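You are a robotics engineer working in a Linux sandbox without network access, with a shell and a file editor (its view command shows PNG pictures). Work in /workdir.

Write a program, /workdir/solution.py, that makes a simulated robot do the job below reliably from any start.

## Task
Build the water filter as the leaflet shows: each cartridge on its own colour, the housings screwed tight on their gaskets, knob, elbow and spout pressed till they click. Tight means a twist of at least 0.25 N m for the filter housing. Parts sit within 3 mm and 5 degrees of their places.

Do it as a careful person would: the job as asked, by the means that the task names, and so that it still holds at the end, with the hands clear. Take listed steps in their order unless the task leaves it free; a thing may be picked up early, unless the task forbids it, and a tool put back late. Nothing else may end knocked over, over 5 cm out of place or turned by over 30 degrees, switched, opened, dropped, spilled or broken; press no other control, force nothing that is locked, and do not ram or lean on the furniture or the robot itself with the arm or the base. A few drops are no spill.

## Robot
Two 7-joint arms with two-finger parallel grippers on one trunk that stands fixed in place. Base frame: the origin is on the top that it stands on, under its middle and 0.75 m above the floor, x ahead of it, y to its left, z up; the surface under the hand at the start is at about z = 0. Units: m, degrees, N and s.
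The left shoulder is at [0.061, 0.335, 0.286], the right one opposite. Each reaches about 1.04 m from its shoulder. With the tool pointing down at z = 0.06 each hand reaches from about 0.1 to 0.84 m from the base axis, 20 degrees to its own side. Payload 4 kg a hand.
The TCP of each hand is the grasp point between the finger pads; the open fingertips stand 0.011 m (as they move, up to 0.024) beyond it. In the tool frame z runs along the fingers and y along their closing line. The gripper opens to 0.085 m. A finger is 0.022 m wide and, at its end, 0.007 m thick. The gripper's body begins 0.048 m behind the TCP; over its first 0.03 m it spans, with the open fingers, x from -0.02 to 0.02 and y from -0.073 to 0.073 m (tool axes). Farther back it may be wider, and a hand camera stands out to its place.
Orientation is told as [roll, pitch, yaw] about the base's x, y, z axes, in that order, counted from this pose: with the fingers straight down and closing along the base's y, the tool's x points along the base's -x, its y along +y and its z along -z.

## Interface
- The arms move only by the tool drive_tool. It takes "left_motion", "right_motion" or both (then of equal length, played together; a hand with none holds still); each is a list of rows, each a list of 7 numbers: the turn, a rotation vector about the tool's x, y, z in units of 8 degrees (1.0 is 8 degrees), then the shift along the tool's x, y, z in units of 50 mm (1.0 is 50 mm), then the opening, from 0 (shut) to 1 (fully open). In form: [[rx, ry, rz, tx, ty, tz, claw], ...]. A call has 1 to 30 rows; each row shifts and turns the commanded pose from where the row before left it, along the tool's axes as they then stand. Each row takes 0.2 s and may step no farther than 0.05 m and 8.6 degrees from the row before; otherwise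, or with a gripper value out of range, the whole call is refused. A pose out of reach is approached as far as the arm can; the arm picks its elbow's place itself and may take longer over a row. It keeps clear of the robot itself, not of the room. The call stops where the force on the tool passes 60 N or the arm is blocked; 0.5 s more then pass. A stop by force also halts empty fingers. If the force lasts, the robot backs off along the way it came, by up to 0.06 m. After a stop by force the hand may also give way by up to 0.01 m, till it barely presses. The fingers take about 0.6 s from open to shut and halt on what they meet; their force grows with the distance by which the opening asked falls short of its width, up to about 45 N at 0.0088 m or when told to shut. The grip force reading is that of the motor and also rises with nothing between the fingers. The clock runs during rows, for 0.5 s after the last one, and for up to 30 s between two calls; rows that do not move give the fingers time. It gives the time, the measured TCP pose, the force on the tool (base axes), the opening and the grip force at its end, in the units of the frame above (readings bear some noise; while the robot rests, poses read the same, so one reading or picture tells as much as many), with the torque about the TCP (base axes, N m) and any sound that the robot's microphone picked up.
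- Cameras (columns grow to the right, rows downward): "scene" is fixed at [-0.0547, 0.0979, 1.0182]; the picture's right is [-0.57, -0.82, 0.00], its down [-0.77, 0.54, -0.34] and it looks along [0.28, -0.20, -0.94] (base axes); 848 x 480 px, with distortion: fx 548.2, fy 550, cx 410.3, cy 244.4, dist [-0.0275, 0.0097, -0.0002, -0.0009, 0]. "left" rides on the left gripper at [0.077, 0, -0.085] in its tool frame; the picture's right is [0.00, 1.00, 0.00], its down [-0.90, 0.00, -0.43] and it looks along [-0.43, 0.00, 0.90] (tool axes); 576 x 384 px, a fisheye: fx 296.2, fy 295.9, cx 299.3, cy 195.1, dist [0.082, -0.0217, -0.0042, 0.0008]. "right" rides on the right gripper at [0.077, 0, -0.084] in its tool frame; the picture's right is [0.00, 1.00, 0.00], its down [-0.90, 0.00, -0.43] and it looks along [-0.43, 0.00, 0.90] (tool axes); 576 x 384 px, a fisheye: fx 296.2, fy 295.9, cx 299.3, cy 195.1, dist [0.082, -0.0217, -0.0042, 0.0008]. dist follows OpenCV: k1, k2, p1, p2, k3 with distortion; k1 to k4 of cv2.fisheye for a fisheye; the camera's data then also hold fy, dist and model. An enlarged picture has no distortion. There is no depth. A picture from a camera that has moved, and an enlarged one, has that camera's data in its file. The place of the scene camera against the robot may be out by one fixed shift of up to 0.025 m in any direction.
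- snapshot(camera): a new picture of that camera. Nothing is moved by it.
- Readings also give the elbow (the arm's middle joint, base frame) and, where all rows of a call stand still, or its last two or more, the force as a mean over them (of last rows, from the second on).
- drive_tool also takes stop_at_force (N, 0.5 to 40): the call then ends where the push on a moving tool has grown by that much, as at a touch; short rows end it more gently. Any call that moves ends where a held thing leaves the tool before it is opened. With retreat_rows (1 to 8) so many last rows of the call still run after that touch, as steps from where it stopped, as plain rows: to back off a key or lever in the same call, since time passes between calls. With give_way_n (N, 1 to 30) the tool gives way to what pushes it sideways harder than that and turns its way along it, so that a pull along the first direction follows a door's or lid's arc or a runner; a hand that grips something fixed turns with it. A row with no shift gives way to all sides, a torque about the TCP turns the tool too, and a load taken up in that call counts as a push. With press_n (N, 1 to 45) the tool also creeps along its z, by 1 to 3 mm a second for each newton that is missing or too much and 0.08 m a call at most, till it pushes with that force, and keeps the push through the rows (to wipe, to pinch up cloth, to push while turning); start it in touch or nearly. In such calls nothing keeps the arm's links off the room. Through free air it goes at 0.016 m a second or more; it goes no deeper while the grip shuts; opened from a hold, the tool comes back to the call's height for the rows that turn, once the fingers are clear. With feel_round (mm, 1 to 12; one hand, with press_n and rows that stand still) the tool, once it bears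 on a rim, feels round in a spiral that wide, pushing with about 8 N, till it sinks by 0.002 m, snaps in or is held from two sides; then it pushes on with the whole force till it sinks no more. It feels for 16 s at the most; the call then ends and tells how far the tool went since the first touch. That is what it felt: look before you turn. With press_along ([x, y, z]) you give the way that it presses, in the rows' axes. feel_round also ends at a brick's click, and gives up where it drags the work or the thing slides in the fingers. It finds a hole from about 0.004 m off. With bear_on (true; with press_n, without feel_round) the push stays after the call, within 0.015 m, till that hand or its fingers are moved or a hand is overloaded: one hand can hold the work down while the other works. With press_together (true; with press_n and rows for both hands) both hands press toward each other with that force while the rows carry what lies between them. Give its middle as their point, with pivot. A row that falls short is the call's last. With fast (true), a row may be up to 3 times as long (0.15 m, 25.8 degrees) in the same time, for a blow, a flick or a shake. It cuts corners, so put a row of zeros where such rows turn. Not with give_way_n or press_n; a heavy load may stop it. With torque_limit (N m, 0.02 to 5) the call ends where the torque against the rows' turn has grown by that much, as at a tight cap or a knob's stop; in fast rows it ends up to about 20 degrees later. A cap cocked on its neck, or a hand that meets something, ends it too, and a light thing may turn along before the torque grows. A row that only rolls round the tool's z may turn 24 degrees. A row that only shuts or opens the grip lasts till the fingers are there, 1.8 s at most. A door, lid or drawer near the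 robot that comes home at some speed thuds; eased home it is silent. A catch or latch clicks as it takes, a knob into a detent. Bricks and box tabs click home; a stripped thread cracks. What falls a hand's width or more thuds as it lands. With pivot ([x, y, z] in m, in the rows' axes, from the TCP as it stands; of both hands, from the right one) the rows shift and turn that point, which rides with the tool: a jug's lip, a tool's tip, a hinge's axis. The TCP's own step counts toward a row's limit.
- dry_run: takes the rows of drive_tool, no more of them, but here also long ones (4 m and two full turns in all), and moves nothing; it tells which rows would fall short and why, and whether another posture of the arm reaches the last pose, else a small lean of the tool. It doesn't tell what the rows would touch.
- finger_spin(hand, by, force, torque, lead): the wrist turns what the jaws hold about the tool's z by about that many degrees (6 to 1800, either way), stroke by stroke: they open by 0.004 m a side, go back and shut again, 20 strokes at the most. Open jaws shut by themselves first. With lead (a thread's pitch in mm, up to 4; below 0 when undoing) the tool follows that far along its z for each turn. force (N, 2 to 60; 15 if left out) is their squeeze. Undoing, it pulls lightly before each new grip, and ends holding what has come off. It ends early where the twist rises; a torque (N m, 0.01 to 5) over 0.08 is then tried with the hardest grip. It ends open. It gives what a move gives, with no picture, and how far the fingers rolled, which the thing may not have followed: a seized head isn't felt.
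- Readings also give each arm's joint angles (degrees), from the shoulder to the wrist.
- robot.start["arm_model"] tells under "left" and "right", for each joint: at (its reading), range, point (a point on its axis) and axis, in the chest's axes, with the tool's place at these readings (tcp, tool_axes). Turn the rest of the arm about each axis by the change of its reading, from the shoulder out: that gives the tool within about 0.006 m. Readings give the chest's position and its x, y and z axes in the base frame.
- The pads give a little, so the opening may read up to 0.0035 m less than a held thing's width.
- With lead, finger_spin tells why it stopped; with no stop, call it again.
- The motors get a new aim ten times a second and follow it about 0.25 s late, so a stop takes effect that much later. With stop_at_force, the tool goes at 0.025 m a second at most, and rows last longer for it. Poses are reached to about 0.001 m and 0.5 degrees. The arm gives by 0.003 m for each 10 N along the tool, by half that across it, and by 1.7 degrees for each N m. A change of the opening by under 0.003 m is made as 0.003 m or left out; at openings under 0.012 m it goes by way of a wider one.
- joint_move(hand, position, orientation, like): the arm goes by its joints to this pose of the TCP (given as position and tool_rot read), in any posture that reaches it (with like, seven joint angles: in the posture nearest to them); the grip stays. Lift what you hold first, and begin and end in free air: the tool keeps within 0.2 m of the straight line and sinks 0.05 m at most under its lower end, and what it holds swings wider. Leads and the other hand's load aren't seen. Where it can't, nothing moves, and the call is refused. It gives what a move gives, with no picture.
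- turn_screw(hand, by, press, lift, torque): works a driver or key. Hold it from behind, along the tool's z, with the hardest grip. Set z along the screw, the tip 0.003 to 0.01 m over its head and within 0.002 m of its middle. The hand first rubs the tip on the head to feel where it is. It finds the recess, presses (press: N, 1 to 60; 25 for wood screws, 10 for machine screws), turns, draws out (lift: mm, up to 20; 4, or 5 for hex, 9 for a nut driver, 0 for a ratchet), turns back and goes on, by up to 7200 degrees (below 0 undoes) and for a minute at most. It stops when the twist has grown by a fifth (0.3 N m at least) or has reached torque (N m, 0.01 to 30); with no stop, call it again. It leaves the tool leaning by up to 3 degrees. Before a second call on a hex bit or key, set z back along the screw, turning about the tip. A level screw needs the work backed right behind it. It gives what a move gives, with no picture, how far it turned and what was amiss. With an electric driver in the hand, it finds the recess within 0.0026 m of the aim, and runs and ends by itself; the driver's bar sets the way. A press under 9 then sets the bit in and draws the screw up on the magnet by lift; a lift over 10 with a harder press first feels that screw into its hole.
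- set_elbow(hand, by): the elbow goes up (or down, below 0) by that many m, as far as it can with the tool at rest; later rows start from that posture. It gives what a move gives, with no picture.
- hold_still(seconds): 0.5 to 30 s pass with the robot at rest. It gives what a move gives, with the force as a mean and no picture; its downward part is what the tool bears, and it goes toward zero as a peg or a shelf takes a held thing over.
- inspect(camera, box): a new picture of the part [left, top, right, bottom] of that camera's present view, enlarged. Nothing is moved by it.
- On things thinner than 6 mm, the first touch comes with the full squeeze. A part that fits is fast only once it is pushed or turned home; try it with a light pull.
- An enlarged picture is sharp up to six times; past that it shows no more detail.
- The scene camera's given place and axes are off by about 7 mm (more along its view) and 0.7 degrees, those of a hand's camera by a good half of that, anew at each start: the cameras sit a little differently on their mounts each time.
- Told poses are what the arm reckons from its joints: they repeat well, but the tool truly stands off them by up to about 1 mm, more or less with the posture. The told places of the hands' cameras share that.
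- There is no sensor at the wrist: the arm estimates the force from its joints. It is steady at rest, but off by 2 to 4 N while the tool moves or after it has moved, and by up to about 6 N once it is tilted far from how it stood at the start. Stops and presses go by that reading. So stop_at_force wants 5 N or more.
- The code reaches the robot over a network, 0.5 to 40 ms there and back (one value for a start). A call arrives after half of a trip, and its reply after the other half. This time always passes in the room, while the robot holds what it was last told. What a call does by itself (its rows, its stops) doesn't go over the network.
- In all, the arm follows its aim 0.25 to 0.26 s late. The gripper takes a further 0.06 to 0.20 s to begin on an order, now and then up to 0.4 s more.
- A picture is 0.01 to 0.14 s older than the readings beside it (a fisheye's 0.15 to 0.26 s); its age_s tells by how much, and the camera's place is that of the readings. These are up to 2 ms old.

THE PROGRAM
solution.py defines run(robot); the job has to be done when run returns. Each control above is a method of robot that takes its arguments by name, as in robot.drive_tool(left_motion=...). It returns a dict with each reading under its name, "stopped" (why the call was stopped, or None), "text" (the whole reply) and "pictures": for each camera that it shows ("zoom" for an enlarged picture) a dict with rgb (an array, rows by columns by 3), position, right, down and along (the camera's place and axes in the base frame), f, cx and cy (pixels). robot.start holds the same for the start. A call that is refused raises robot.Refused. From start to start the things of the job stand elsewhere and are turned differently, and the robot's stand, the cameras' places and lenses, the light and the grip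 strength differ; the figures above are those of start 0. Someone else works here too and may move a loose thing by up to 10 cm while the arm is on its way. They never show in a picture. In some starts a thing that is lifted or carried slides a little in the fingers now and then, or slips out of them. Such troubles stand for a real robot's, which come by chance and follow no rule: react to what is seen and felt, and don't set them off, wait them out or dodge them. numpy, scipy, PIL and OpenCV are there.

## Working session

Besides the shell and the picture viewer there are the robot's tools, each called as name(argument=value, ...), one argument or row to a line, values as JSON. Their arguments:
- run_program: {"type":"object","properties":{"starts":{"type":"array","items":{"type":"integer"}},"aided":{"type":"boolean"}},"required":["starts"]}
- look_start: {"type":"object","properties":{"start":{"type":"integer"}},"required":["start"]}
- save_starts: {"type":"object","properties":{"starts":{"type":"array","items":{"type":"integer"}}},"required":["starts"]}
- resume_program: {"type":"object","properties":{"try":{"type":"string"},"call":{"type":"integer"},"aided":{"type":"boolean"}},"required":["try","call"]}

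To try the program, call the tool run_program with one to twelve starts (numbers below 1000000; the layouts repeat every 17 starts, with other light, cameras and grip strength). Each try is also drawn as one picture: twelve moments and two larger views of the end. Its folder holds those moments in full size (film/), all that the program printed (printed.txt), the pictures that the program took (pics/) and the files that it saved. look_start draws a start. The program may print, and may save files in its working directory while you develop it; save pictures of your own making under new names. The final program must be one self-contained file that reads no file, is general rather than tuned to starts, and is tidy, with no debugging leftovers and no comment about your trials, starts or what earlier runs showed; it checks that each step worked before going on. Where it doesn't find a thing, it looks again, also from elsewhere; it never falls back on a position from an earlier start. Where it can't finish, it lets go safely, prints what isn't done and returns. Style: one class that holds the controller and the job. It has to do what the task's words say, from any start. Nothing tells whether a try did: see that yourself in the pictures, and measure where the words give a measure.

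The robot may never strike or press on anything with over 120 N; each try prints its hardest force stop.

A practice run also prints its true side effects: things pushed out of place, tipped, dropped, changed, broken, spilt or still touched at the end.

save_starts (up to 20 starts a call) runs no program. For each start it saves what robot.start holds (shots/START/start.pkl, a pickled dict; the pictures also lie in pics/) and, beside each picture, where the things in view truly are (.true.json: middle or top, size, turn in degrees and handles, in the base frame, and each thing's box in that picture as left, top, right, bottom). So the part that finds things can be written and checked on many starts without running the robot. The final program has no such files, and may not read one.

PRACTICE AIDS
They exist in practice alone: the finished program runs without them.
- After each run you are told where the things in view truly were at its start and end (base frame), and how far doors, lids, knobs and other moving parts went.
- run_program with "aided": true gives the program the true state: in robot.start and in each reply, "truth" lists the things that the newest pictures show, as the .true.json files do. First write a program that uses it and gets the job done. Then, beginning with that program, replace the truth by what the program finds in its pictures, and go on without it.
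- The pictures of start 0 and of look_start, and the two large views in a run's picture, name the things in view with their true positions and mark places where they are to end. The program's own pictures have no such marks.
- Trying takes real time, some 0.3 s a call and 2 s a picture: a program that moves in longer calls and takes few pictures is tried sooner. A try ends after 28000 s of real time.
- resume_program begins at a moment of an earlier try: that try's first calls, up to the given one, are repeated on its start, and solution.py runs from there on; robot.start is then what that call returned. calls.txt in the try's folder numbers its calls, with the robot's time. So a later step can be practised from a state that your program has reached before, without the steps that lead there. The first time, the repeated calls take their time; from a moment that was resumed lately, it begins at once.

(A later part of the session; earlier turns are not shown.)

```bash
cd /workdir; cat src/b_wire.py
```

```text
# ---------------------------------------------------------------- wire models
# A model has one row per edge point: place, tangent, the normals of the two faces that meet there,
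# and a radius. A row without faces always shows.
# A row with a radius stands for the outline of a rounded edge or tube about that place.

SHOWS = 0.2  # the least score of a thing that is looked at from near by
MODEL_ERROR = 0.0002


def wire(places, tangents, face_a, face_b, radius):
    rows = np.column_stack(np.broadcast_arrays(places, tangents, face_a, face_b))
    return np.vstack([np.column_stack([rows, np.full(len(rows), r)]) for r in np.unique([radius, -radius])])


def ring(z, radius, up=1, out=1, count=24, rounding=0.0):
    """A circle about z, between a flat face that looks up or down and a wall that looks out or in."""
    radial = turn(Z, np.arange(count) * 360 / count)[:, :3, 0]
    return wire(z * Z + radius * radial, np.cross(Z, radial), up * Z, out * radial, rounding)


def edge(a, b, face_a, face_b, count=8, rounding=0.0):
    a, way = np.array(a, float), np.subtract(b, a)
    return wire(a + np.outer(np.arange(0.5, count) / count, way), way / norm(way), face_a, face_b, rounding)


def tube(a, b, radius, count=8):
    return edge(a, b, 0 * Z, 0 * Z, count, radius)


def rectangle(x, y, z, up=1, count=8, rounding=0.0):
    """The four level edges of a block with these half widths."""
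    return np.vstack([placed(turn(Z, 90 * k), edge((a, -b, z), (a, b, z), up * Z, X, count, rounding))
                      for k, (a, b) in enumerate(2 * [(x, y), (y, x)])])


def placed(pose, *models):
    model = np.vstack(models)
    model[:, :3] = apply(pose, model[:, :3])
    model[:, 3:12] = (model[:, 3:12].reshape(-1, 3) @ pose[:3, :3].T).reshape(-1, 9)
    return model


def project(view, model, poses):
    """How a model's points show in a view, for poses in the camera's frame."""
    model, poses = model.astype(poses.dtype), poses.reshape(-1, 4, 4)
    back, origin = poses[:, :3, :3].transpose(0, 2, 1), poses[:, None, :3, 3]
    points, tangents = model[:, :3] @ back + origin, model[:, 3:6] @ back
    eye = -(origin @ poses[:, :3, :3])[:, 0]
    seen = np.zeros(points.shape[:2], bool)
    for normals in (model[:, 6:9], model[:, 9:12]):
        seen |= eye @ normals.T > (model[:, :3] * normals).sum(1)
    seen |= ~model[:, 6:12].any(1)
    rounded = model[:, 12] != 0
    if rounded.any():
        side = np.cross(tangents[:, rounded], points[:, rounded])
        size = np.sqrt(np.maximum((side * side).sum(-1) - model[rounded, 12] ** 2, 1e-8))
        side *= (np.sign(model[rounded, 12]) / size)[..., None]
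        points[:, rounded] += side * abs(model[rounded, 12:])
        side = side @ poses[:, :3, :3]
        seen[:, rounded] = np.minimum(*((side * model[rounded, k:k + 3]).sum(-1) for k in (6, 9))) > -0.05
    depth = np.maximum(points[..., 2], 0.01)
    flat = points[..., :2] / depth[..., None]
    at = flat * view.f + view.centre.astype(poses.dtype)
    height, width = view.rgb.shape[:2]
    cells = (np.clip(at[..., 1] + 0.5, 0, height - 1).astype(np.int32) * width
             + np.clip(at[..., 0] + 0.5, 0, width - 1).astype(np.int32))
    return Record(at=at, tangents=tangents[..., :2] - flat * tangents[..., 2:], depth=depth, cells=cells,
                  facing=seen, seen=seen & (depth < view.veil.take(cells)))


def nearest_edges(view, at, normals, span):
    """Along each normal, the offset in pixels of the best edge within span, and how distinct it is (0 to 1)."""
    steps = np.arange(-np.ceil(span) - 1.5, np.ceil(span) + 2, 0.5)
    lines = at[:, None] + steps[:, None] * normals[:, None]
    aside = (normals[:, ::-1] * [1.5, -1.5])[:, None]
    profile = sum(sample(view.log, lines + k * aside) for k in (-1, 0, 1)) / 3
    slope = norm(profile[:, 2:] - profile[:, :-2], axis=2)
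    before, peak, after, steps = slope[:, :-2], slope[:, 1:-1], slope[:, 2:], steps[2:-2]
    merit = (peak >= before) * (peak > after) * np.minimum(peak, 0.12) * np.exp(-(steps / span) ** 2)
    best = np.arange(len(at)), merit.argmax(1)
    bulge = np.minimum(before - 2 * peak + after, -1e-9)[best]
    offsets = steps[best[1]] + 0.25 * (before - after)[best] / bulge
    return offsets, (merit[best] > 0) * np.clip((peak[best] - 0.012) / 0.025, 0, 1)


def adjust(sights, place, sigma, spans):
    """Fits unknowns to the edges in pictures.

    sights lists pairs of view and model; place(unknowns) gives each model's pose in its camera's frame;
    sigma tells how far each unknown may stray from zero; spans are the search widths, round by round.
    """
    sigma = np.maximum(np.asarray(sigma, float), 1e-7)
    unknowns = np.zeros(len(sigma))
    for span in spans:
        poses = np.array([place(unknowns + step) for step in 1e-6 * np.eye(len(sigma) + 1, len(sigma), -1)])
        slopes, offsets, weights, widths = [], [], [], []
        for index, (view, model) in enumerate(sights):
            shown = project(view, model, poses[:, index])
            use = np.flatnonzero(shown.seen[0])
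            if len(use) < 8:
                continue
            at, tangents = shown.at[:, use], shown.tangents[0, use]
            normals = tangents[:, ::-1] * [1, -1] / (norm(tangents, axis=1, keepdims=True) + 1e-9)
            width = max(np.broadcast_to(span, len(sights))[index] * view.f / np.median(shown.depth[0, use]), 2.0)
            offset, weight = nearest_edges(view, at[0], normals, width)
            slopes.append(((at[1:] - at[0]) * normals).sum(-1).T / 1e-6)
            offsets.append(offset)
            weights.append(weight)
            widths.append(np.full(len(use), width))
        if not slopes:
            break
        slopes, offsets, weights, widths = map(np.concatenate, (slopes, offsets, weights, widths))
        step = np.zeros(len(sigma))
        for part in (1, 0.7, 0.5, 0.35, 0.25, 0.25):
            trust = weights / (1 + ((offsets - slopes @ step) / (part * widths)) ** 2) ** 2 / (0.4 * widths) ** 2
            step = np.linalg.solve(slopes.T @ (trust[:, None] * slopes) + np.diag(sigma ** -2),
                                   slopes.T @ (trust * offsets) - unknowns / sigma ** 2)
        unknowns += step
    return unknowns


def edge_map(view, reach):
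    """For twelve directions, how much more than its surroundings each pixel lies near an edge that runs so."""
    if "gaps" not in view.maps:
        dx, dy = (cv2.Sobel(view.log, cv2.CV_32F, k, 1 - k, scale=125) for k in (1, 0))
        along = np.degrees(np.arctan2(2 * (dx * dy).sum(2), (dx * dx - dy * dy).sum(2))) / 2 + 90
        on_edge = cv2.Canny(dx.astype(np.int16), dy.astype(np.int16), 22, 40, L2gradient=True) > 0
        view.maps["gaps"] = [cv2.distanceTransform(np.uint8(~(on_edge & (abs(wrap(2 * (along - angle))) < 34))),
                                                   cv2.DIST_L2, 3) for angle in np.arange(7.5, 180, 15)]
    if reach not in view.maps:
        near = [np.maximum(1 - (gap / reach) ** 2, 0) for gap in view.maps["gaps"]]
        view.maps[reach] = np.array([layer - cv2.blur(layer, (6 * reach + 25,) * 2) for layer in near])
    return view.maps[reach]


def bare_room(view):
    """For each pixel, how many pixels away the nearest marked edge or the picture's border is."""
    smooth = cv2.GaussianBlur(view.log, (0, 0), 1)
    slope = norm([cv2.Sobel(smooth, cv2.CV_32F, k, 1 - k, scale=1 / 8) for k in (1, 0)], axis=0).max(2)
    return cv2.distanceTransform(np.uint8((slope < 0.035) & (view.veil > 1)), cv2.DIST_L2, 5)


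def match(views, model, poses, slack, gain=None, share=0.8):
    """For many poses, the mean gain of the model's points: by default, for lying within slack of an edge.

    Where less than this share of the points is in sight, the rest of the share counts as missed.
    """
    poses = poses.reshape(-1, 4, 4)
    middles = apply(poses, model[:, :3].mean(0))
    hits, count, whole = np.zeros((3, len(poses)))
    for view in views:
        inside = np.flatnonzero(in_picture(view, middles, 0.1))
        if not len(inside):
            continue
        reach = int(np.clip(slack * view.f / np.median(norm(middles[inside] - view.camera[:3, 3], axis=1)), 2, 30))
        for batch in np.array_split(inside, 1 + len(inside) * len(model) // 50000):
            shown = project(view, model, (inv(view.camera) @ poses[batch]).astype(np.float32))
            if gain:
                gains = gain(view, shown)
            else:
                way = np.arctan2(shown.tangents[..., 1], shown.tangents[..., 0]) * (12 / np.pi) + 24
                gains = edge_map(view, reach).take(way.astype(np.int32) % 12 * view.veil.size + shown.cells)
            hits[batch] += (shown.seen * gains).sum(1)
            count[batch] += shown.seen.sum(1)
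            whole[batch] = np.maximum(whole[batch], shown.facing.sum(1))
    return hits / np.maximum(count, share * whole + 0.01)


def contrast(weights, need, *pairs, leans=(0, 180)):
    """A test that a mix of log red, green and blue is higher by need on one model than on its partner.

    Poses that lean otherwise than given pass untested.
    """
    model = np.vstack([pair[side] for side in (0, 1) for pair in pairs])

    def gain(view, shown):
        if weights not in view.maps:
            view.maps[weights] = view.log @ np.float32(weights)
        inner, outer = np.split(view.maps[weights].take(shown.cells), 2, axis=1)
        shown.seen, shown.facing = (np.logical_and(*np.split(mask, 2, axis=1)) for mask in (shown.seen, shown.facing))
        return np.clip((inner - outer) / need, -0.5, 1)

    def test(views, poses):
        poses = poses.reshape(-1, 4, 4)
        scores, due = np.ones(len(poses)), (lean(poses) >= leans[0]) & (lean(poses) <= leans[1])
        scores[due] = match(views, model, poses[due], 0, gain)
        return scores

    return test


def outline(kind, pose=None):
    """A part's wire model. Its stem is left out where it stands upright, and so in a holder or port."""
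    return kind.wires if pose is not None and lean(pose) < 30 else np.vstack([kind.wires, *kind.stem])


def play(kind, pose):
    """How far a resting part may be off in height and in its two tilts."""
    return np.array(kind.play if lean(pose) < 30 else (0.002, 2, 2))


def likeness(views, kind, pose):
    """How well the pictures show the part at this pose."""
    painted = np.prod([np.clip(1.3 * test(views, pose)[0], 0, 1) for test in kind.contrasts])
    return match(views, outline(kind, pose), pose, 0.002)[0] * painted


def refine(views, model, pose, sigma, span, pivot=None):
    """The pose, fitted to the edges. It may stray by sigma: three lengths, and three angles about the pivot.

    How large a small thing looks tells little of its distance, so each view has a scale of its own.
    """
    centre = model[:, :3].mean(0)
    pivot = shift(*(centre if pivot is None else pivot))

    def pose_at(step):
        return moved(pose @ pivot, step[:6]) @ inv(pivot)

    def place(step):
        seen = inv([view.camera for view in views]) @ pose_at(step)
        return shift(*(step[6:] * apply(seen, centre).T)) @ seen

    scales = [MODEL_ERROR / norm(model[:, :3].std(0))] * len(views)
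    return pose_at(adjust([(view, model) for view in views], place, [*sigma[:3], *np.radians(sigma[3:]), *scales],
                          np.geomspace(span, 0.0005, 7)))


def best_fit(view, model, guesses, pivot=None):
    """The score and pose of the best fit. Each guess is some poses and a sigma; the earlier ones are favoured."""
    best = 0, None
    for poses, sigma in guesses if len(model) > 8 else ():
        poses = poses.reshape(-1, 4, 4)
        pose = refine([view], model, poses[match([view], model, poses, 0.002, share=0.3).argmax()], sigma, 0.002, pivot)
        score = match([view], model, pose, 0.001, share=0.3)[0]
        if score > max(best[0] + 0.08, SHOWS):
            best = score, pose
    return best


def search(views, kind, poses):
    """The distinct likely poses of a part, starting from a grid of poses, as (score, pose) with the best first."""
    model, sigma = outline(kind, poses[0]), (0.01, 0.01, *play(kind, poses[0]) * [1.5, 0.25, 0.25], 10)
    for test in kind.contrasts:
        poses = poses[test(views, poses) > 0.3]
    for every, keep in ((7, 20000), (1, 1500)):
        poses = poses[np.argsort(-match(views, model[::every], poses, kind.step))[:keep]]
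    found = []
    while len(poses) and len(found) < 14:
        pose = refine(views, model, poses[0], sigma, 1.2 * kind.step)
        found.append((likeness(views, kind, pose), pose))
        alike = poses[:, :3, 2 if kind.round else 1] @ poses[0, :3, 2 if kind.round else 1] > 0.8
        poses = poses[~(alike & (distance(poses, poses[0]) < 0.02))]
    return sorted(found, key=lambda entry: -entry[0])
```

```bash
cd /workdir; cat src/c_parts.py; cat dev/debug.py dev/sim.py dev/r.sh dev/lg.sh dev/ed.py
```

```text
# ---------------------------------------------------------------- the parts and the gripper
# A part's frame has its origin under its foot and z along its axis. Nose and nozzle point along y.

NECKS = [shift(x, -0.028) for x in (-0.088, 0.0, 0.088)]
INLET, STEM, OUTLET = shift(-0.110, 0.042), shift(0.044, 0.042), shift(0.110, 0.042)
TRAY_FLOOR, DECK, RIM = 0.004, 0.030, 0.046
THREAD_START, PITCH = 0.042, 0.003
STROKE, TIGHT = 120, 0.45  # degrees and N m, for screwing
FULL_OPENING, FINGER_ROOM = 0.085, 0.014


def lattice(low, high, step=0.003):
    axes = [np.linspace(a, b, 1 + int(np.ceil(abs(b - a) / step))) for a, b in zip(low, high)]
    return np.stack(np.meshgrid(*axes), -1).reshape(-1, 3)


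def rod(radius, low, high, step=0.003):
    points = lattice((-radius, -radius, low), (radius, radius, high), step)
    points[:, :2] *= radius / np.maximum(norm(points[:, :2], axis=1, keepdims=True), radius)
    return points


def gripper_pieces(opening):
    """The hand as convex clouds of points, in the tool frame: four for each finger, then its body."""
    inner, tip = opening / 2, fingertip(opening)
    swing = np.degrees(np.arctan2(inner - 0.0049, tip + 0.0325))
    knuckle = apply(shift(y=0.0306, z=-0.083) @ turn(X, 41.2 - swing), (0, 0.0315, -0.0041))
    link = np.linspace(knuckle, (0, inner + 0.0257, tip - 0.051), 6)[:, None]
    finger = [lattice((-0.011, inner, tip - 0.005), (0.011, inner + 0.007, tip), 0.008),
              lattice((-0.011, inner, tip - 0.038), (0.011, inner + 0.013, tip - 0.005), 0.012),
              lattice((-0.018, inner + 0.006, tip - 0.055), (0.018, inner + 0.026, tip - 0.042), 0.014),
              (link + lattice((-0.014, -0.007, 0), (0.014, 0.007, 0.005), 0.014)).reshape(-1, 3)]
    body = [lattice((-0.021, -0.045, -0.095), (0.021, 0.045, -0.049), 0.012),
            lattice((0.035, -0.018, -0.125), (0.103, 0.018, -0.08), 0.015),
            lattice((0.04, -0.05, -0.19), (0.095, 0.05, -0.135), 0.03),
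            rod(0.04, -0.15, -0.08, 0.018), rod(0.05, -0.33, -0.15, 0.03)]
    return finger + [piece * [1, -1, 1] for piece in finger] + body


def grasps(width, lows, pitches, spins, offset=0.0):
    """Tool poses in a part's frame, a row of spins for each style. The pads end at the height low.

    A round part may be put down in another spin than it was taken in; for others each spin is a style of its own.
    """
    poses = np.array([shift(y=offset, z=low + 0.008 * np.cos(tilt) + 0.011 * abs(np.sin(tilt))) @ turn(Z, spins)
                      @ turn(Y, np.degrees(tilt)) @ DOWN @ shift(z=0.008 - fingertip(width))
                      for low in lows for tilt in np.radians(pitches)])
    return Record(width=width, poses=poses if spins is ROUND else poses.reshape(-1, 1, 4, 4))


def finger_wires():
    """The edges of the fully open finger pads that a hand's own camera sees."""
    lines = [((0.011, 0.049, -0.025), (0.011, 0.049, 0.006)), ((0.011, 0.0439, -0.025), (0.011, 0.0439, 0.006)),
             ((-0.011, 0.0425, -0.02), (-0.011, 0.0425, 0.006)), ((-0.006, 0.0425, 0.0111), (0.006, 0.0425, 0.0111)),
             ((0.011, 0.0444, -0.0264), (0.011, 0.0485, -0.0264)), ((0.0098, 0.044, 0.00926), (0.0098, 0.048, 0.00926))]
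    pad = np.vstack([edge(a, b, X, X, 12) for a, b in lines])
    return [placed(np.diag([1, -1, 1, 1]), pad), pad]


def base_wires():
    necks = [placed(neck, ring(0.045, 0.0186, out=-1), ring(0.0462, 0.0233, count=12), ring(0.0488, 0.0051, count=8))
             for neck in NECKS]
    return np.vstack([*necks, rectangle(0.136, 0.061, 0.026, 1, 20, 0.004), rectangle(0.136, 0.061, 0.007, -1, 20, 0.004),
                      placed(INLET, ring(0.046, 0.0119, count=16)), placed(STEM, ring(0.043, 0.0103, count=8)),
                      placed(OUTLET, ring(0.0485, 0.013, count=8), ring(0.0467, 0.0073, count=8))])


def elbow_wires():
    corner = edge((0.007, 0.007, 0.0204), (0.007, 0.007, 0.0364), X, Y, 6, 0.002)
    nose = placed(shift(z=0.0292) @ turn(X, -90), tube((0, 0, 0.010), (0, 0, 0.021), 0.0074, 6),
                  ring(0.0215, 0.0074, count=16), ring(0.0256, 0.005, count=12))
    return np.vstack([nose, *(placed(turn(Z, 90 * k), corner) for k in range(4)),
                      rectangle(0.007, 0.007, 0.0364, 1, 6, 0.002), rectangle(0.007, 0.007, 0.0204, -1, 6, 0.002)])


def spout_wires():
    bends = apply(shift(y=0.025, z=0.110) @ turn(X, np.arange(0, -181, -30)), (0, -0.025, 0))
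    return np.vstack([tube((0, 0, 0.022), (0, 0, 0.047), 0.0095, 6), ring(0.0485, 0.0095, count=16),
                      tube((0, 0, 0.052), bends[0], 0.0044, 12),
                      *(tube(a, b, 0.0044, 3) for a, b in zip(bends, bends[1:]))])


def housing_wires():
    return np.vstack([ring(0, 0.029, up=-1), ring(0, 0.0245, -1, 0), ring(0.016, 0.029, up=0, count=12),
                      ring(0.016, 0.0264, up=0, count=12), tube((0, 0, 0.018), (0, 0, 0.072), 0.028, 10),
                      ring(0.0927, 0.0282, up=0), ring(0.097, 0.0282), ring(0.1, 0.0252, out=0)])


def lying(height, *turns):
    return [shift(z=height) @ turn(axis, angle) for axis, angle in turns]


def part(name, wires, pieces, rests, grasps=(), **traits):
    """A kind of part.

    The first usual of its rests are how it is laid out. It is searched for on a grid of this step, is taken for
    found above the score sure, and upright it may stray by play in height and tilt. The open fingers leave room, the shut
    ones are asked to squeeze. Hover, mouth and home are heights of its foot over its seat: where it is lined up,
    where it enters and where it ends. A part that snaps in is pushed on its top.
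    """
    for family in grasps:
        points = apply(inv(family.poses[:, 0]), np.vstack(pieces))
        cramped = ((abs(points[..., 0]) < 0.024) & (points[..., 2] < -0.045)).any(-1)
        family.cramp = np.where(cramped, np.inf, 0)[:, None]
    defaults = dict(top=np.vstack(pieces)[:, 2].max(), count=1, round=True, stem=[], contrasts=[], usual=1, step=0.004, play=(0.002, 0.5, 0.5),
                    room=FINGER_ROOM, squeeze=0, hover=0.08, mouth=RIM, home=DECK, snaps=False)
    return Record(name=name, wires=wires, pieces=pieces, rests=rests, grasps=grasps, **{**defaults, **traits})


ROUND, ACROSS = np.arange(0, 360, 10), np.array([90, 270])
UPRIGHT = shift()
LIGHT, DARK, RED, BLUE = (0.3, 0.4, 0.3), (-0.3, -0.4, -0.3), (1, -1, 0), (-1, 0, 1)
FINGERS = finger_wires()
BASE = part(
    "base", base_wires(), rests=[UPRIGHT], round=False, step=0.008, sure=0.4, play=(0.001, 0.15, 0.15),
    contrasts=[contrast(DARK, 0.4, *((placed(neck, ring(0.04, 0.009, count=2)), placed(neck, ring(DECK, 0.04, count=2)))
                                     for neck in NECKS)),
               contrast(BLUE, 0.3, [placed(INLET, ring(RIM, r, count=4)) for r in (0.0095, 0.022)])],
    pieces=[lattice((-0.14, -0.065, 0), (0.14, 0.065, DECK)), apply(STEM, rod(0.0105, DECK, 0.056)),
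            *(apply(neck, rod(0.024, DECK, 0.05)) for neck in NECKS),
            *(apply(neck @ turn(Z, way), lattice((0.01, -0.006, 0.042), (0.0225, 0.006, RIM), 0.02))
              for neck in NECKS for way in range(0, 360, 30)),
            *(apply(port, rod(0.0135, DECK, 0.05)) for port in (INLET, OUTLET))])
ELBOW = part(
    "elbow", elbow_wires(), stem=[tube((0, 0, 0.002), (0, 0, 0.011), 0.006, 5), ring(0, 0.006, up=-1, count=20)],
    rests=[UPRIGHT, *lying(0.009, (Y, 90), (Y, -90), (X, 90)), *lying(0.038, (Y, 180))], round=False, sure=0.33,
    contrasts=[contrast(BLUE, 0.3, [tube((0, -0.005, 0.029), (0, 0.019, 0.029), r, 2) for r in (0.003, 0.018)])],
    pieces=[rod(0.006, 0, 0.018), lattice((-0.009, -0.009, 0.018), (0.009, 0.026, 0.038))],
    grasps=[grasps(0.018, [0.021], np.arange(-54, 55, 3), ACROSS),
            grasps(0.0346, [0.021], np.arange(-54, 55, 3), ACROSS - 90, offset=0.0083)],
    play=(0.0002, 0.5, 0.5), hover=0.075, snaps=True)
KNOB = part(
    "knob", np.vstack([ring(0.0205, 0.0119, rounding=0.001), ring(0, 0.013, up=-1),
                       tube((0, 0, 0.002), (0, 0, 0.018), 0.013, 5)]),
    rests=[UPRIGHT, *lying(0.013, (Y, 90))], sure=0.4,
    contrasts=[contrast(DARK, 0.3, [ring(0.011, r, 0, 0, 6) for r in (0.007, 0.024)])],
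    pieces=[rod(0.013, 0, 0.022)], grasps=[grasps(0.026, [0.008], np.arange(-54, 55, 6), ROUND)],
    hover=0.085, mouth=0.056, home=0.042, snaps=True)
GASKET = part(
    "gasket", np.vstack([ring(0.0015 + up * 0.0013, 0.0264 + out * 0.0019, up, out, 36, 0.0002)
                         for up in (1, -1) for out in (1, -1)]),
    count=3, rests=[shift(z=0.008), UPRIGHT], sure=0.3, play=(0.002, 5, 5),
    contrasts=[contrast(RED, 0.25, [ring(0.002, r, 0, 0, 8) for r in (0.0264, 0.035)])],
    pieces=[rod(0.0285, 0, 0.003)], room=0.0065, squeeze=0.0035,
    grasps=[Record(width=0.0065, poses=turn(Z, ROUND[None]) @ shift(y=0.0252, z=0.0246) @ DOWN)])
CARTRIDGE = part(
    "cartridge", np.vstack([ring(0.085, 0.0181), ring(0.085, 0.0066, out=0, count=12), ring(0.077, 0.0181, up=0),
                            ring(0, 0.0181, up=-1), ring(0.0075, 0.0181, up=0, count=12),
                            tube((0, 0, 0.008), (0, 0, 0.077), 0.0178)]),
    count=3, rests=[UPRIGHT, *lying(0.0175, (Y, 90))], sure=0.45,
    pieces=[rod(0.0175, 0, 0.05), rod(0.0175, 0.05, 0.085)],
    grasps=[grasps(0.035, [0.052], np.arange(-136, 137, 8), ROUND)], mouth=0.049)
HOUSING = part(
    "housing", housing_wires(), count=3, rests=[UPRIGHT, *lying(0.028, (Y, 90))], usual=2, step=0.005, sure=0.3,
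    contrasts=[contrast(LIGHT, 0.2, [ring(0.1, r, out=0, count=8) for r in (0.019, 0.036)], leans=(0, 45)),
               contrast(LIGHT, 0.2, [ring(z, 0.028, 0, count=9) for z in (0.009, 0.03)], leans=(45, 180)),
               contrast(BLUE, 0.1, [tube((0, 0, 0.015), (0, 0, 0.07), r, 3) for r in (0.017, 0.038)], leans=(45, 180))],
    pieces=[rod(0.029, 0, 0.06), rod(0.0285, 0.06, 0.1)],
    grasps=[grasps(0.0553, [0.07, 0.052, 0.03], np.arange(-136, 137, 8), ROUND)], hover=0.135, home=0.033)
SPOUT = part(
    "spout", spout_wires(), stem=[], rests=[turn(X, -3), *lying(0.0095, (Y, 92.5), (Y, -92.5))],
    round=False, step=0.005, sure=0.28, play=(0.0005, 2, 2),
    pieces=[rod(0.0095, 0, 0.049), rod(0.0045, 0.049, 0.11), lattice((-0.0045, -0.0045, 0.11), (0.0045, 0.0545, 0.14))],
    grasps=[grasps(0.009, [0.072], np.arange(-48, 49, 3), ACROSS, offset=0.004)], mouth=0.049, snaps=True)
PARTS = (HOUSING, GASKET, CARTRIDGE, KNOB, ELBOW, SPOUT)
HOLDER = Record(pieces=[rod(0.013, 0, 0.017)])
COLUMN = Record(pieces=[rod(0.052, z, z + 0.04, 0.004) for z in np.arange(0, 0.35, 0.04)])


def body(kind, pose):
    return apply(pose, np.vstack(kind.pieces))


def middle(kind, pose):
    corners = np.vstack([(piece.min(0), piece.max(0)) for piece in kind.pieces])
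    return apply(pose, (corners.min(0) + corners.max(0)) / 2)


def clashes(kind, pose, things):
    """Whether the part would reach well into one of the things."""
    core = apply(pose, np.vstack([(piece[::7] + piece.mean(0)) / 2 for piece in kind.pieces]))
    for thing in things:
        apart = norm(middle(thing.kind, thing.pose) - middle(kind, pose))
        if apart < 0.25 and cKDTree(core).query(body(thing.kind, thing.pose))[0].min() < 0.003:
            if kind is not GASKET or thing.kind is not BASE:
                return True
        if apart < 0.015 and thing.kind is kind:
            return True
    return False


def rest_poses(kind, rests, places, step):
    """The part in each of these ways of resting, with its middle over each place and turned all ways."""
    poses = []
    for rest in rests:
        centred = shift(*-middle(kind, rest)[:2]) @ rest
        size = norm(apply(centred, kind.wires[:, :3])[:, :2], axis=1).max()
        count = 1 if kind.round and lean(rest) % 180 == 0 else 8 + int(4.5 * size / step)
        poses.append(shift(*places.T)[:, None] @ (turn(Z, np.arange(count) * 360 / count) @ centred))
    return np.concatenate([batch.reshape(-1, 4, 4) for batch in poses])


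def new_thing(kind, pose):
    """A thing on the table. Its grip is its pose in the hand that holds it, its seat its pose on the base."""
    return Record(kind=kind, pose=pose, origin=pose, hand=None, width=None, grip=None, seat=None, colour=None,
                  fast=False)


# ======== development logging ========
import pickle as _pk, traceback as _tb, time as _tm
np.set_printoptions(precision=4, suppress=True, linewidth=250)
_LOG = open('log.txt', 'w'); _S = Record(n=0, last='', name='', job=None, fits=[], pics=0)
def _p(*a): print('%6.1f' % _S.job.state['time_s'], *a, file=_LOG, flush=True)
def _ps(p): return '(%.1f %.1f %.1f|%.1f %.1f %.1f)' % (*p[:3, 3] * 1e3, *Rotation.from_matrix(p[:3, :3]).as_rotvec(degrees=True))
def _draw(view, model, pose, text):
    im = view.rgb[:, :, ::-1].astype(np.uint8).copy(); q = project(view, model, inv(view.camera) @ pose)
    for u in q.at[0][q.seen[0]]: cv2.circle(im, (int(u[0] * 16), int(u[1] * 16)), 16, (0, 255, 255), -1, cv2.LINE_AA, 4)
    _S.n += 1; cv2.putText(im, '%d %s' % (_S.n, text), (5, 22), 0, .7, (255, 255, 255), 2); cv2.imwrite('fit%03d.jpg' % _S.n, im)
_bf = best_fit
def best_fit(view, model, guesses, pivot=None):
    guesses = list(guesses); s, p = out = _bf(view, model, guesses, pivot); name = _S.name; poses = guesses[0][0]
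    if p is None: p = poses.reshape(-1, 4, 4)[len(poses.reshape(-1,4,4))//2]
    if len(model) < 9: return out
    _draw(view, model, p, '%s %.2f' % (name, s)); _S.prev = _S.last; _S.last = '#%d %.2f' % (_S.n, s)
    _S.fits.append(dict(n=_S.n, pic=view.pic, name=name, camera=view.camera, tool=view.tool, pose=p, score=s, veil=cv2.imencode('.png', np.uint16(np.minimum(view.veil, 6) * 1e4))[1], model=model.astype(np.float32), prior=poses.reshape(-1,4,4)[len(poses.reshape(-1,4,4))//2]))
    return out
def _wrap(name, before=None, after=None):
    f = getattr(FilterBuilder, name)
    def g(self, *a, **k):
        _S.job = self; c = before(self, *a, **k) if before else None
        r = f(self, *a, **k)
        if after: after(self, r, c, *a, **k)
        return r
    setattr(FilterBuilder, name, g)
def _call(J, r, c, control, **k):
    st = J.state; h = k.get('hand') or ('left' if 'left_motion' in k else 'right' if 'right_motion' in k else None)
    if not h: return
    ex = [l[:260] for l in st['text'].split('\n') if not l.startswith(('left', 'right', 'time_s', 'chest', 'stops so', 'stopped in'))]
    o = {a: b for a, b in k.items() if a in ('stop_at_force', 'press_n', 'feel_round')}
    _p('      .', control[0], h[0], len(k.get(h + '_motion', [])), (np.array(st[h + '_position']) * 1e3).round(1).tolist(), 'F', st[h + '_contact_force'], 'T', st[h + '_ft_torque'][2], 'w', st[h + '_gripper_width'], 'q', [round(st[h + '_joint angles'][i]) for i in (2, 6)], *o.values(), (st['stopped'] or '').replace('stopped in ','').replace('the force on the tool changed by as much as was asked; the commanded pose now','touch')[:70], *ex)
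_oc = FilterBuilder.call
def _nc(J, control, **k):
    _S.job = J; rb = J.robot
    class P:
        Refused = rb.Refused
        def __getattr__(s, n):
            def f(**kk):
                J.robot = rb; r = getattr(rb, n)(**kk); J.state.update(r); _call(J, r, None, control, **k); return r
            return f
    J.robot = P()
    try: return _oc(J, control, **k)
    finally: J.robot = rb
FilterBuilder.call = _nc
def _look(J, r, c, *a, **k): _S.pics += 1; r.pic = _S.pics
_wrap('look', after=_look)
def _nm(t): _S.name = t.kind.name; return t
_wrap('follow', lambda J, t, *a: _nm(t).pose, lambda J, r, c, t, *a: _p('   follow', t.kind.name, _S.last, r, 'd', _ps(frame(middle(t.kind, t.pose) - middle(t.kind, c), t.pose[:3, :3] @ c[:3, :3].T))))
_wrap('follow_load', lambda J, v: _nm(J.load).grip, lambda J, r, c, v: _p('   load', _S.last, 'd', _ps(frame(J.load.grip[:3, 3] - c[:3, 3], J.load.grip[:3, :3] @ c[:3, :3].T))))
_wrap('examine', lambda J, t, *a: _nm(t), after=lambda J, r, c, t, h, seat, *a: _p('   examine', _S.last, _ps(J.offset(t, seat)), 'lean %.1f' % lean(J.offset(t, seat)), t.fast))
_wrap('settle', after=lambda J, r, c, h, g, w=.0007: w < .001 and _p('      . settled', _ps(inv(g) @ J.tool(h))))
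_wrap('detect', lambda J, *a: len(J.things), lambda J, r, c, v, k, *a: [(_p('  found', k.name, middle(k, t.pose), 'lean %d' % lean(t.pose), '%.2f' % likeness([J.veiled(x, t) for x in v], k, t.pose), t.colour if k is CARTRIDGE else '')) for t in J.things[c:]])
_wrap('calibrate', lambda J, h: J.mounts[h], lambda J, r, c, h: _p('calibrated', h, _ps(inv(c) @ J.mounts[h]), 'base', _ps(J.base.pose), np.round(np.float64(J.neck_colours), 2).tolist()))
_wrap('choose', after=lambda J, r, *a: _p('  plan', r.thing.kind.name, r.hand, 'cost %.1f tilt %d w %.3f' % (r.cost, 180 - lean(r.thing.pose @ r.grasp), r.width), middle(r.thing.kind, r.thing.pose), 'lean %d' % lean(r.thing.pose), '' if r.stop is None else 'via ' + _ps(r.stop)))
_wrap('install', lambda J, k, s: _p('INSTALL', k.name))
for _n in ('insert', 'screw', 'push_home', 'strip_down', 'survey', 'find_base', 'set_down'): _wrap(_n, lambda J, *a, _n=_n, **k: _p('  ' + _n))
_wrap('press', after=lambda J, r, *a: _p('   press', r))
_print = print
def print(*a, **k):
    _print(*a, **k)
    if 'file' not in k: _p('!!', *a)
def run(robot):
    J = _S.job = FilterBuilder(robot)
    if ONLY:
        inst = J.install; J.install = lambda k, s: k.name in ONLY and inst(k, s)
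    try: J.build()
    except Exception: _p(_tb.format_exc()); _print('crashed')
    _p('END cpu %d' % _tm.process_time())
    _pk.dump(_S.fits, open('fits.pkl', 'wb'))
import time
KN={k.name:k for k in PARTS}
class Mock:
    class Refused(Exception): pass
    def __init__(s,n): s.start=pickle.load(open(f'/workdir/shots/{n}/start.pkl','rb')); s.log=[]
    def put(s,hand,pose,q):
        J=s.J; return {hand+'_position':pose[:3,3].tolist(),hand+'_tool_rot':Rotation.from_matrix((pose@DOWN)[:3,:3]).as_euler('xyz',degrees=True).tolist(),hand+'_joint angles':list(q),'stopped':None,'text':''}
    def joint_move(s,hand,position,orientation,like):
        s.log.append((hand,np.array(s.J.state[hand+'_joint angles']),np.array(like)))
        return s.put(hand,arm_forward(s.J.arms[hand],like)[2],like)
    def drive_tool(s,left_motion=None,right_motion=None,**o):
        hand='left' if left_motion else 'right'; p=s.J.tool(hand); q=np.array(s.J.state[hand+'_joint angles']); arm=s.J.arms[hand]
        for r in left_motion or right_motion:
            p=p@shift(*np.array(r[3:6])*.05)@frame((0,0,0),Rotation.from_rotvec(np.array(r[:3])*8,degrees=True).as_matrix())
        sw=np.arange(-60,61,5); Q,room=arm_inverse(arm,np.array([p]*len(sw)),sw); q=Q[norm(Q-q,axis=1).argmin()]
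        return s.put(hand,p,q)
def world(s,rng):
    m=Mock(s); J=m.J=FilterBuilder(m); T=truth(s); b=[o for o in T if o['name'].endswith('base')][0]
    J.base=new_thing(BASE,shift(*b['centre'][:2])@turn(Z,b['yaw'])); J.things.append(J.base)
    J.ground=surroundings(body(BASE,J.base.pose)[:,0].max()+.012,J.base.pose[1,3])
    for o in sorted(T,key=lambda o:o.get('tilt',0)):
        k=KN.get(o['name'].split()[-1])
        if not k: continue
        P=shift(*o['centre'])@turn(Z,o['yaw'])@shift(*-middle(k,UPRIGHT))
        if o['tilt']>45:
            tr=cKDTree(np.vstack([body(t.kind,t.pose) for t in J.things]))
            for i in range(100):
                P=shift(*o['centre'])@turn(Z,rng.uniform(0,360))@turn(Y,90)@shift(*-middle(k,UPRIGHT))
                if tr.query(body(k,P)[::5],distance_upper_bound=.02)[0].min()>.006: break
        if o['tilt']<45: P[2,3]=o['foot_top_z'][0]
        J.things.append(new_thing(k,P)); J.things[-1].colour=np.zeros(3)
    for h in HANDS:
        q=arm_inverse(J.arms[h],RESTS[h])[0]; J.state.update(m.put(h,RESTS[h],q))
    return J
STEPS=[(ELBOW, INLET), (KNOB, STEM), *((kind, neck) for kind in (GASKET, CARTRIDGE) for neck in NECKS), *((HOUSING, NECKS[index]) for index in (1, 0, 2)), (SPOUT, OUTLET)]
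def seat_it(J,t,seat):
    if lean(t.pose)<10 and t.pose[2,3]<.01 and t.kind.snaps: J.things.append(new_thing(HOLDER,t.pose))
    t.seat=seat@shift(z=t.kind.home); t.pose=J.base.pose@t.seat
def mock_pick(J,p):
    t,h=p.thing,p.hand; pts=body(t.kind,t.pose)
    lift=shift(z=pts[:,2].max()+0.015-apply(t.pose@p.grasp,hand_cloud(p.width))[:,2].min())
    J.travel(h,lift@t.pose@p.grasp); J.drive(h,t.pose@p.grasp); J.state[h+'_gripper_width']=p.width
    t.grip=inv(p.grasp); t.hand,t.width,t.origin,J.load=h,p.width,t.pose,t; J.rise(h,.03)
#!/bin/bash
cd /workdir; cat src/[a-e]_*.py dev/tools.py $1 > /tmp/_t.py; shift; python3 /tmp/_t.py "$@"
#!/bin/bash
# dev/lg.sh RUN [from-regex] : compact log
grep -v "      \. " /workdir/runs/$1/log.txt | awk -v p="${2:-.}" '$0~p{f=1} f' | cut -c1-170
import re,sys
def sub(path,*pairs):
    s=open(path).read()
    for a,b in zip(pairs[::2],pairs[1::2]):
        assert s.count(a)==1,(s.count(a),a)
        s=s.replace(a,b)
    open(path,'w').write(s)
```

```bash
cd /workdir; sed -n 228,287p src/e_job.py; cat dev/tools.py; ls runs | tail -12
```

```text
        """The view, also veiled by all known things but its subject."""
        view = Record(**{**vars(view), "veil": view.veil.copy()})
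        for thing in self.things:
            if thing is not subject:
                hide_behind(view, thing.pose, thing.kind.pieces)
        return view

    def overlook(self, hand, spot, bearing=0, away=0.44):
        """Brings the hand's camera over a spot, turned by a bearing if it can be, and takes a picture."""
        aside = np.array([0, 25, -25, 50, -50, 90, -90])[:, None]
        tools = turn(Z, heading(spot - self.arms[hand].shoulder) + 180 + bearing + aside) @ turn(
            Y, np.array([11, 0, 25, -12, 40])) @ DOWN
        tools[..., :3, 3] = spot - apply(tools, self.mounts[hand][:3, 3] + away * np.array([-0.29, 0, 0.957]))
        cost = self.strain(hand, tools, FULL_OPENING, self.relief(self.load)) + abs(aside) / 25 + np.arange(5) / 4
        if not np.isfinite(cost.min()):
            return None
        self.travel(hand, tools.reshape(-1, 4, 4)[cost.argmin()])
        if not self.load:
            self.set_fingers(hand, FULL_OPENING)
        return self.look(hand, spot, 0.48 * away)

    def missing(self, kind):
        return kind.count - sum(thing.kind is kind for thing in self.things)

    def loose(self, *kinds):
        return [thing for kind in kinds for thing in self.things if thing.kind is kind and thing.seat is None]

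    def bare_spots(self):
        """A few places where the pictures show nothing but table or tray."""
        spots, heights = [], self.relief()[-1]
        for station in STATIONS:
            view = self.overlook(nearer_hand(station), station)
            if view:
                places = lattice((0.14, -0.62, 0), (0.5, 0.3, 0), 0.01)
                room = sample(bare_room(view), pixels(view, places)[None])[0] * view.camera[2, 3] / view.f
                for place in places[np.argsort(-room)[:np.sum(room > 0.055)]]:
                    if heights[cells(place)] < 0 and all(norm(place - spot) > 0.12 for spot in spots):
                        spots.append(place)
            if len(spots) > 3:
                break
        return spots

    def detect(self, views, kind, rests):
        """Adds the things of a kind that show in the newest view, resting in one of these ways."""
        places = lattice((-0.12, -0.8, TRAY_FLOOR), (0.62, 0.46, TRAY_FLOOR), kind.step)
        places = places[in_picture(views[-1], places) & (self.ground[cells(places)] < 0.04)]
        places[(abs(apply(inv(self.base.pose), places)[:, :2]) < (0.14, 0.065)).all(1), 2] = DECK
        places[:, 2] += self.base.pose[2, 3]
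        for rest in rests:
            if not self.missing(kind):
                return
            shown = [self.veiled(view) for view in views]
            for score, pose in search(shown, kind, rest_poses(kind, [rest], places, kind.step)):
                if score > kind.sure and self.missing(kind) and not clashes(kind, pose, self.things):
                    self.things.append(new_thing(kind, pose))
                    core = apply(pose, np.outer(np.linspace(0.01, 0.06, 9), Z))
                    self.things[-1].colour = colour_at(shown[-1], core)

    def survey(self, near=None):
        """Looks for all missing parts: at first standing as usual, then also fallen over."""
import pickle,json,glob,sys,os
np.set_printoptions(precision=4,suppress=True,linewidth=200)
def load(run):
    V=pickle.load(open(f'{run}/views.pkl','rb')); out=[]
    for f,v in zip(sorted(glob.glob(f'{run}/pics/*_zoom.png')),V):
        j=json.load(open(f[:-4]+'.json')); j['rgb']=cv2.imread(f)[:,:,::-1]
        w=make_view(j,v['read']@v.get('mount',v['nominal'])); w.file=f; w.info=v; w.tool=v['read']; w.hand=v['hand']; hide_behind(w,w.tool,gripper_pieces(v['opening'])); out.append(w)
    return out
def draw(view,model,pose,im=None,col=(0,255,255),r=12):
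    im=view.rgb[:,:,::-1].astype(np.uint8).copy() if im is None else im
    p=project(view,model,inv(view.camera)@pose); at,seen=p.at,p.seen
    for u in at[0][seen[0]]: cv2.circle(im,(int(u[0]*16),int(u[1]*16)),r,col,-1,cv2.LINE_AA,4)
    return im
def sheet(ims,nc,sc=1,out='pics/a.png'):
    ims=[cv2.resize(i,None,fx=sc,fy=sc,interpolation=cv2.INTER_AREA) for i in ims]
    ims+= [ims[0]*0]*(-len(ims)%nc)
    cv2.imwrite(out,np.vstack([np.hstack(ims[i:i+nc]) for i in range(0,len(ims),nc)]))
def onplane(view,u,pose,axis,val):
    c=inv(pose)@view.camera; d=c[:3,:3]@np.append((np.array(u,float)-view.centre)/view.f,1)
    return c[:3,3]+d*(val-c[axis,3])/d[axis]
def truth(s):
    th={}
    for c in ('scene','left','right'):
        for o in json.load(open(f'/workdir/shots/{s}/pics/000_{c}.true.json'))['things']: th[(o['name'],tuple(o['centre']))]=o
    return list(th.values())
def told(f,corr=np.zeros(6)):
    j=json.load(open(f[:-4]+'.json')); j['rgb']=cv2.imread(f)[:,:,::-1]
    v=make_view(j,camera_pose(j)@moved(np.eye(4),corr)); v.file=f; return v
def fitdims(views,build,g,pose,psig,free,spans,gsig=0.002):
    """build(g)->model ; pose may be list per view"""
    K=list(free); x=np.zeros(6+len(K)); sig=np.r_[np.maximum(psig,1e-7),[gsig]*len(K)]
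    def M(x): return build({**g,**{k:g[k]+d for k,d in zip(K,x[6:])}}),moved(pose,x[:6])
    for span in spans:
        J,O,W,S=[],[],[],[]
        ms=[M(x+e) for e in 1e-6*np.eye(len(x)+1,len(x),-1)]
        for v in views:
            pr=[(q.at,q.tangents,q.depth,q.seen) for q in (project(v,m,inv(v.camera)@p) for m,p in ms)]
            at,t,d,seen=[a[0] for a in pr[0]]; u=np.flatnonzero(seen)
            if getattr(v,'mask',None) is not None: u=u[v.mask[at[u,1].astype(int),at[u,0].astype(int)]==0]
            if len(u)<5: continue
            n=t[u,::-1]*[1,-1]/norm(t[u],axis=1,keepdims=True); w=max(span*v.f/np.median(d[u]),2)
            o,wt=nearest_edges(v,at[u],n,w)
            J.append(np.array([((p[0][0][u]-at[u])*n).sum(1)/1e-6 for p in pr[1:]]).T); O.append(o); W.append(wt); S.append(np.full(len(u),w))
        J,O,W,S=map(np.concatenate,(J,O,W,S)); st=np.zeros(len(x))
        for part in (1,.7,.5,.35,.25,.25):
            tr=W/(1+((O-J@st)/(part*S))**2)**2/(0.4*S)**2
            st=np.linalg.solve(J.T@(tr[:,None]*J)+np.diag(sig**-2),J.T@(tr*O)-x/sig**2)
        x+=st
    print('share %.2f'%np.mean((W>.2)&(abs(O-J@st)<.6*S)),'pose',(x[:3]*1e3).round(2),np.degrees(x[3:6]).round(2),{k:round(float(g[k]+d)*1e3,2) for k,d in zip(K,x[6:])})
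    return M(x)
def fitview(run,n):
    run='/workdir/runs/'+run
    F=next(f for f in pickle.load(open(f'{run}/fits.pkl','rb')) if f['n']==n)
    f=sorted(glob.glob(f'{run}/pics/*_zoom.png'))[F['pic']-1]
    j=json.load(open(f[:-4]+'.json')); j['rgb']=cv2.imread(f)[:,:,::-1]
    v=make_view(j,F['camera']); v.tool=F['tool']; v.veil=cv2.imdecode(F['veil'],-1).astype(np.float32)/1e4; v.F=F; v.file=f
    return v
017_start4
017_start7
018_start3
018_start4
018_start9
019_start9
020_start9
021_start12
021_start3
021_start4
021_start9
022_start4
```

```bash
cd /workdir; for r in 021_start3 021_start4 021_start12; do echo "== $r"; dev/lg.sh $r "INSTALL housing" | tail -32; done; ls runs/021_start9; cat runs/021_start9/printed.txt
```

```text
== 021_start3
 666.3    follow base #87 0.56 True d (-0.1 0.1 0.1|-0.0 0.0 -0.1)
 666.3    examine #88 0.55 (-0.1 -0.2 42.5|0.1 0.2 -0.0) lean 0.3 False
 666.3   screw
 684.8    follow housing #89 0.60 True d (-0.5 0.1 -0.6|0.2 -0.2 0.0)
 690.5    follow housing #90 0.54 True d (-0.2 0.0 0.0|0.0 0.1 0.0)
 821.8    follow base #91 0.80 True d (-0.7 2.0 0.3|-0.0 -0.0 -1.0)
 821.8    examine #92 0.50 (-0.1 -0.1 33.1|0.2 -0.0 0.0) lean 0.2 True
 821.8 INSTALL housing
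 821.8   plan housing right cost 9.9 tilt 31 w 0.055 [ 0.1616 -0.4724  0.0297] lean 90 
 835.5    follow housing #93 0.53 True d (-0.9 -0.3 -1.5|-0.1 -0.0 -0.3)
 840.7    follow housing #94 0.64 True d (1.9 -0.2 -1.0|0.2 0.0 3.2)
 846.2   insert
 854.8    load #95 0.57 d (0.3 -0.1 0.1|-0.0 0.2 -0.0)
 854.8    follow base #96 0.00 False d (0.0 0.0 0.0|0.0 0.0 0.0)
 854.8   find_base
 861.8 !! housing: the base has moved
 861.8   insert
 861.8 !! housing: the housing can't be put there as it is held
 861.8   insert
 861.8 !! housing: the housing can't be put there as it is held
 861.8   insert
 861.8 !! housing: the housing can't be put there as it is held
 861.8   insert
 861.8 !! housing: the housing can't be put there as it is held
 861.8   insert
 861.8 !! housing: the housing can't be put there as it is held
 861.8   insert
 861.8 !! housing: the housing can't be put there as it is held
 861.8   insert
 861.8 !! housing: the housing can't be put there as it is held
 861.8 !! Stopped, as the housing couldn't be fitted. Not done: housing, spout
 872.5 END cpu 45
== 021_start4
 489.7    follow base #71 0.76 True d (0.7 0.0 -0.1|-0.0 0.0 0.1)
 489.7    examine #72 0.56 (-0.1 0.1 42.1|0.0 -0.1 0.0) lean 0.1 False
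 489.7   screw
 496.3    follow housing #73 0.54 True d (0.1 -0.6 -1.0|0.1 0.1 -0.0)
 501.3    follow housing #74 0.60 True d (-0.0 -0.2 0.3|0.1 -0.2 -0.0)
 630.0    follow base #75 0.73 True d (-1.4 1.3 -0.1|-0.0 -0.0 0.4)
 630.0    examine #76 0.51 (-0.4 0.2 33.4|0.2 0.0 -0.0) lean 0.2 True
 630.0 INSTALL housing
 630.0   plan housing right cost 5.1 tilt 41 w 0.055 [ 0.161  -0.5174  0.0291] lean 89 
 638.9    follow housing #77 0.00 False d (0.0 0.0 0.0|0.0 0.0 0.0)
 638.9 !! housing: the housing isn't where it was
 638.9   survey
 645.1   found housing [ 0.0951 -0.6108  0.0284] lean 90 0.54 
 645.1   plan housing right cost 4.9 tilt 42 w 0.055 [ 0.0951 -0.6108  0.0284] lean 90 
 653.7    follow housing #78 0.60 True d (1.9 0.4 -1.0|-0.0 0.2 -0.1)
 659.3    follow housing #79 0.66 True d (0.6 -0.1 0.5|-0.0 0.1 -0.3)
 664.0   insert
 666.4 !! housing: joint_move was refused: it found no way there; nothing moved
 666.4   insert
 666.4 !! housing: joint_move was refused: it found no way there; nothing moved
 666.4   insert
 666.4 !! housing: joint_move was refused: it found no way there; nothing moved
 666.4   insert
 666.4 !! housing: joint_move was refused: it found no way there; nothing moved
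 666.4   insert
 666.4 !! housing: joint_move was refused: it found no way there; nothing moved
 666.4   insert
 666.4 !! housing: joint_move was refused: it found no way there; nothing moved
 666.4   insert
 666.4 !! housing: joint_move was refused: it found no way there; nothing moved
 666.4 !! Stopped, as the housing couldn't be fitted. Not done: housing, housing, spout
 671.1 END cpu 45
== 021_start12
 481.9    follow base #68 0.63 True d (-0.3 0.1 0.0|0.0 -0.0 -0.1)
 487.2    load #69 0.40 d (0.0 -0.2 -0.0|0.1 0.0 -0.0)
 487.2    follow base #70 0.52 True d (-0.1 -0.3 0.1|-0.0 0.0 0.1)
 494.9    follow base #71 0.60 True d (0.4 0.5 -0.1|-0.0 0.0 -0.1)
 494.9    examine #72 0.54 (0.0 -0.1 42.3|0.1 -0.1 0.0) lean 0.1 False
 494.9   screw
 503.0    follow housing #73 0.58 True d (0.2 -0.7 -0.7|0.2 0.1 0.1)
 507.3    follow housing #74 0.54 True d (-0.2 -0.2 0.4|0.1 -0.0 -0.0)
 637.5    follow base #75 0.68 True d (-0.3 -0.3 0.1|-0.0 0.0 0.1)
 637.5    examine #76 0.51 (-0.1 -0.4 33.2|0.1 0.1 -0.0) lean 0.2 True
 637.5 INSTALL housing
 637.5   plan housing left cost 4.5 tilt 34 w 0.055 [ 0.3144 -0.5018  0.0305] lean 90 
 655.0    follow housing #77 0.48 True d (-0.4 0.5 0.5|0.0 -0.0 -0.4)
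 659.9    follow housing #78 0.59 True d (-0.2 0.1 0.4|0.3 0.1 0.3)
 664.1   insert
 664.1 !! housing: there is no free way for the left hand
 664.1   insert
 664.1 !! housing: there is no free way for the left hand
 664.1   insert
 664.1 !! housing: there is no free way for the left hand
 664.1   insert
 664.1 !! housing: there is no free way for the left hand
 664.1   insert
 664.1 !! housing: there is no free way for the left hand
 664.1   insert
 664.1 !! housing: there is no free way for the left hand
 664.1   insert
 664.1 !! housing: there is no free way for the left hand
 664.1   insert
 664.1 !! housing: there is no free way for the left hand
 664.1 !! Stopped, as the housing couldn't be fitted. Not done: housing, housing, spout
 675.4 END cpu 43
calls.txt
film
film.png
fit001.jpg
fit002.jpg
fit003.jpg
fit004.jpg
fit005.jpg
fit006.jpg
fit007.jpg
fit008.jpg
fit009.jpg
fit010.jpg
fit011.jpg
fit012.jpg
fit013.jpg
fit014.jpg
fit015.jpg
fit016.jpg
fit017.jpg
fit018.jpg
fit019.jpg
fit020.jpg
fit021.jpg
fit022.jpg
fit023.jpg
fit024.jpg
fit025.jpg
fit026.jpg
fit027.jpg
fit028.jpg
fit029.jpg
fit030.jpg
fit031.jpg
fit032.jpg
fit033.jpg
fit034.jpg
fit035.jpg
fit036.jpg
fit037.jpg
fit038.jpg
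fit039.jpg
fit040.jpg
fit041.jpg
fit042.jpg
fit043.jpg
fit044.jpg
fit045.jpg
fit046.jpg
fit047.jpg
fit048.jpg
fit049.jpg
fit050.jpg
fit051.jpg
fit052.jpg
fit053.jpg
fit054.jpg
fit055.jpg
fit056.jpg
fit057.jpg
fit058.jpg
fit059.jpg
fit060.jpg
fit061.jpg
fit062.jpg
fit063.jpg
fit064.jpg
fit065.jpg
fit066.jpg
fit067.jpg
fit068.jpg
fit069.jpg
fit070.jpg
fit071.jpg
fit072.jpg
fit073.jpg
fit074.jpg
fit075.jpg
fit076.jpg
fit077.jpg
fit078.jpg
fit079.jpg
fit080.jpg
fit081.jpg
fit082.jpg
fit083.jpg
fit084.jpg
fit085.jpg
fit086.jpg
fit087.jpg
fit088.jpg
fit089.jpg
fit090.jpg
fit091.jpg
fit092.jpg
fit093.jpg
fit094.jpg
fit095.jpg
fit096.jpg
fit097.jpg
fit098.jpg
fit099.jpg
fit100.jpg
fit101.jpg
fit102.jpg
fit103.jpg
fit104.jpg
fit105.jpg
fit106.jpg
fit107.jpg
fit108.jpg
fit109.jpg
fit110.jpg
fit111.jpg
fit112.jpg
fit113.jpg
fit114.jpg
fit115.jpg
fit116.jpg
fit117.jpg
fit118.jpg
fits.pkl
log.txt
pics
printed.txt
solution.py
housing: the housing isn't where it was
housing: the housing isn't where it was
housing: the housing doesn't sit right
```

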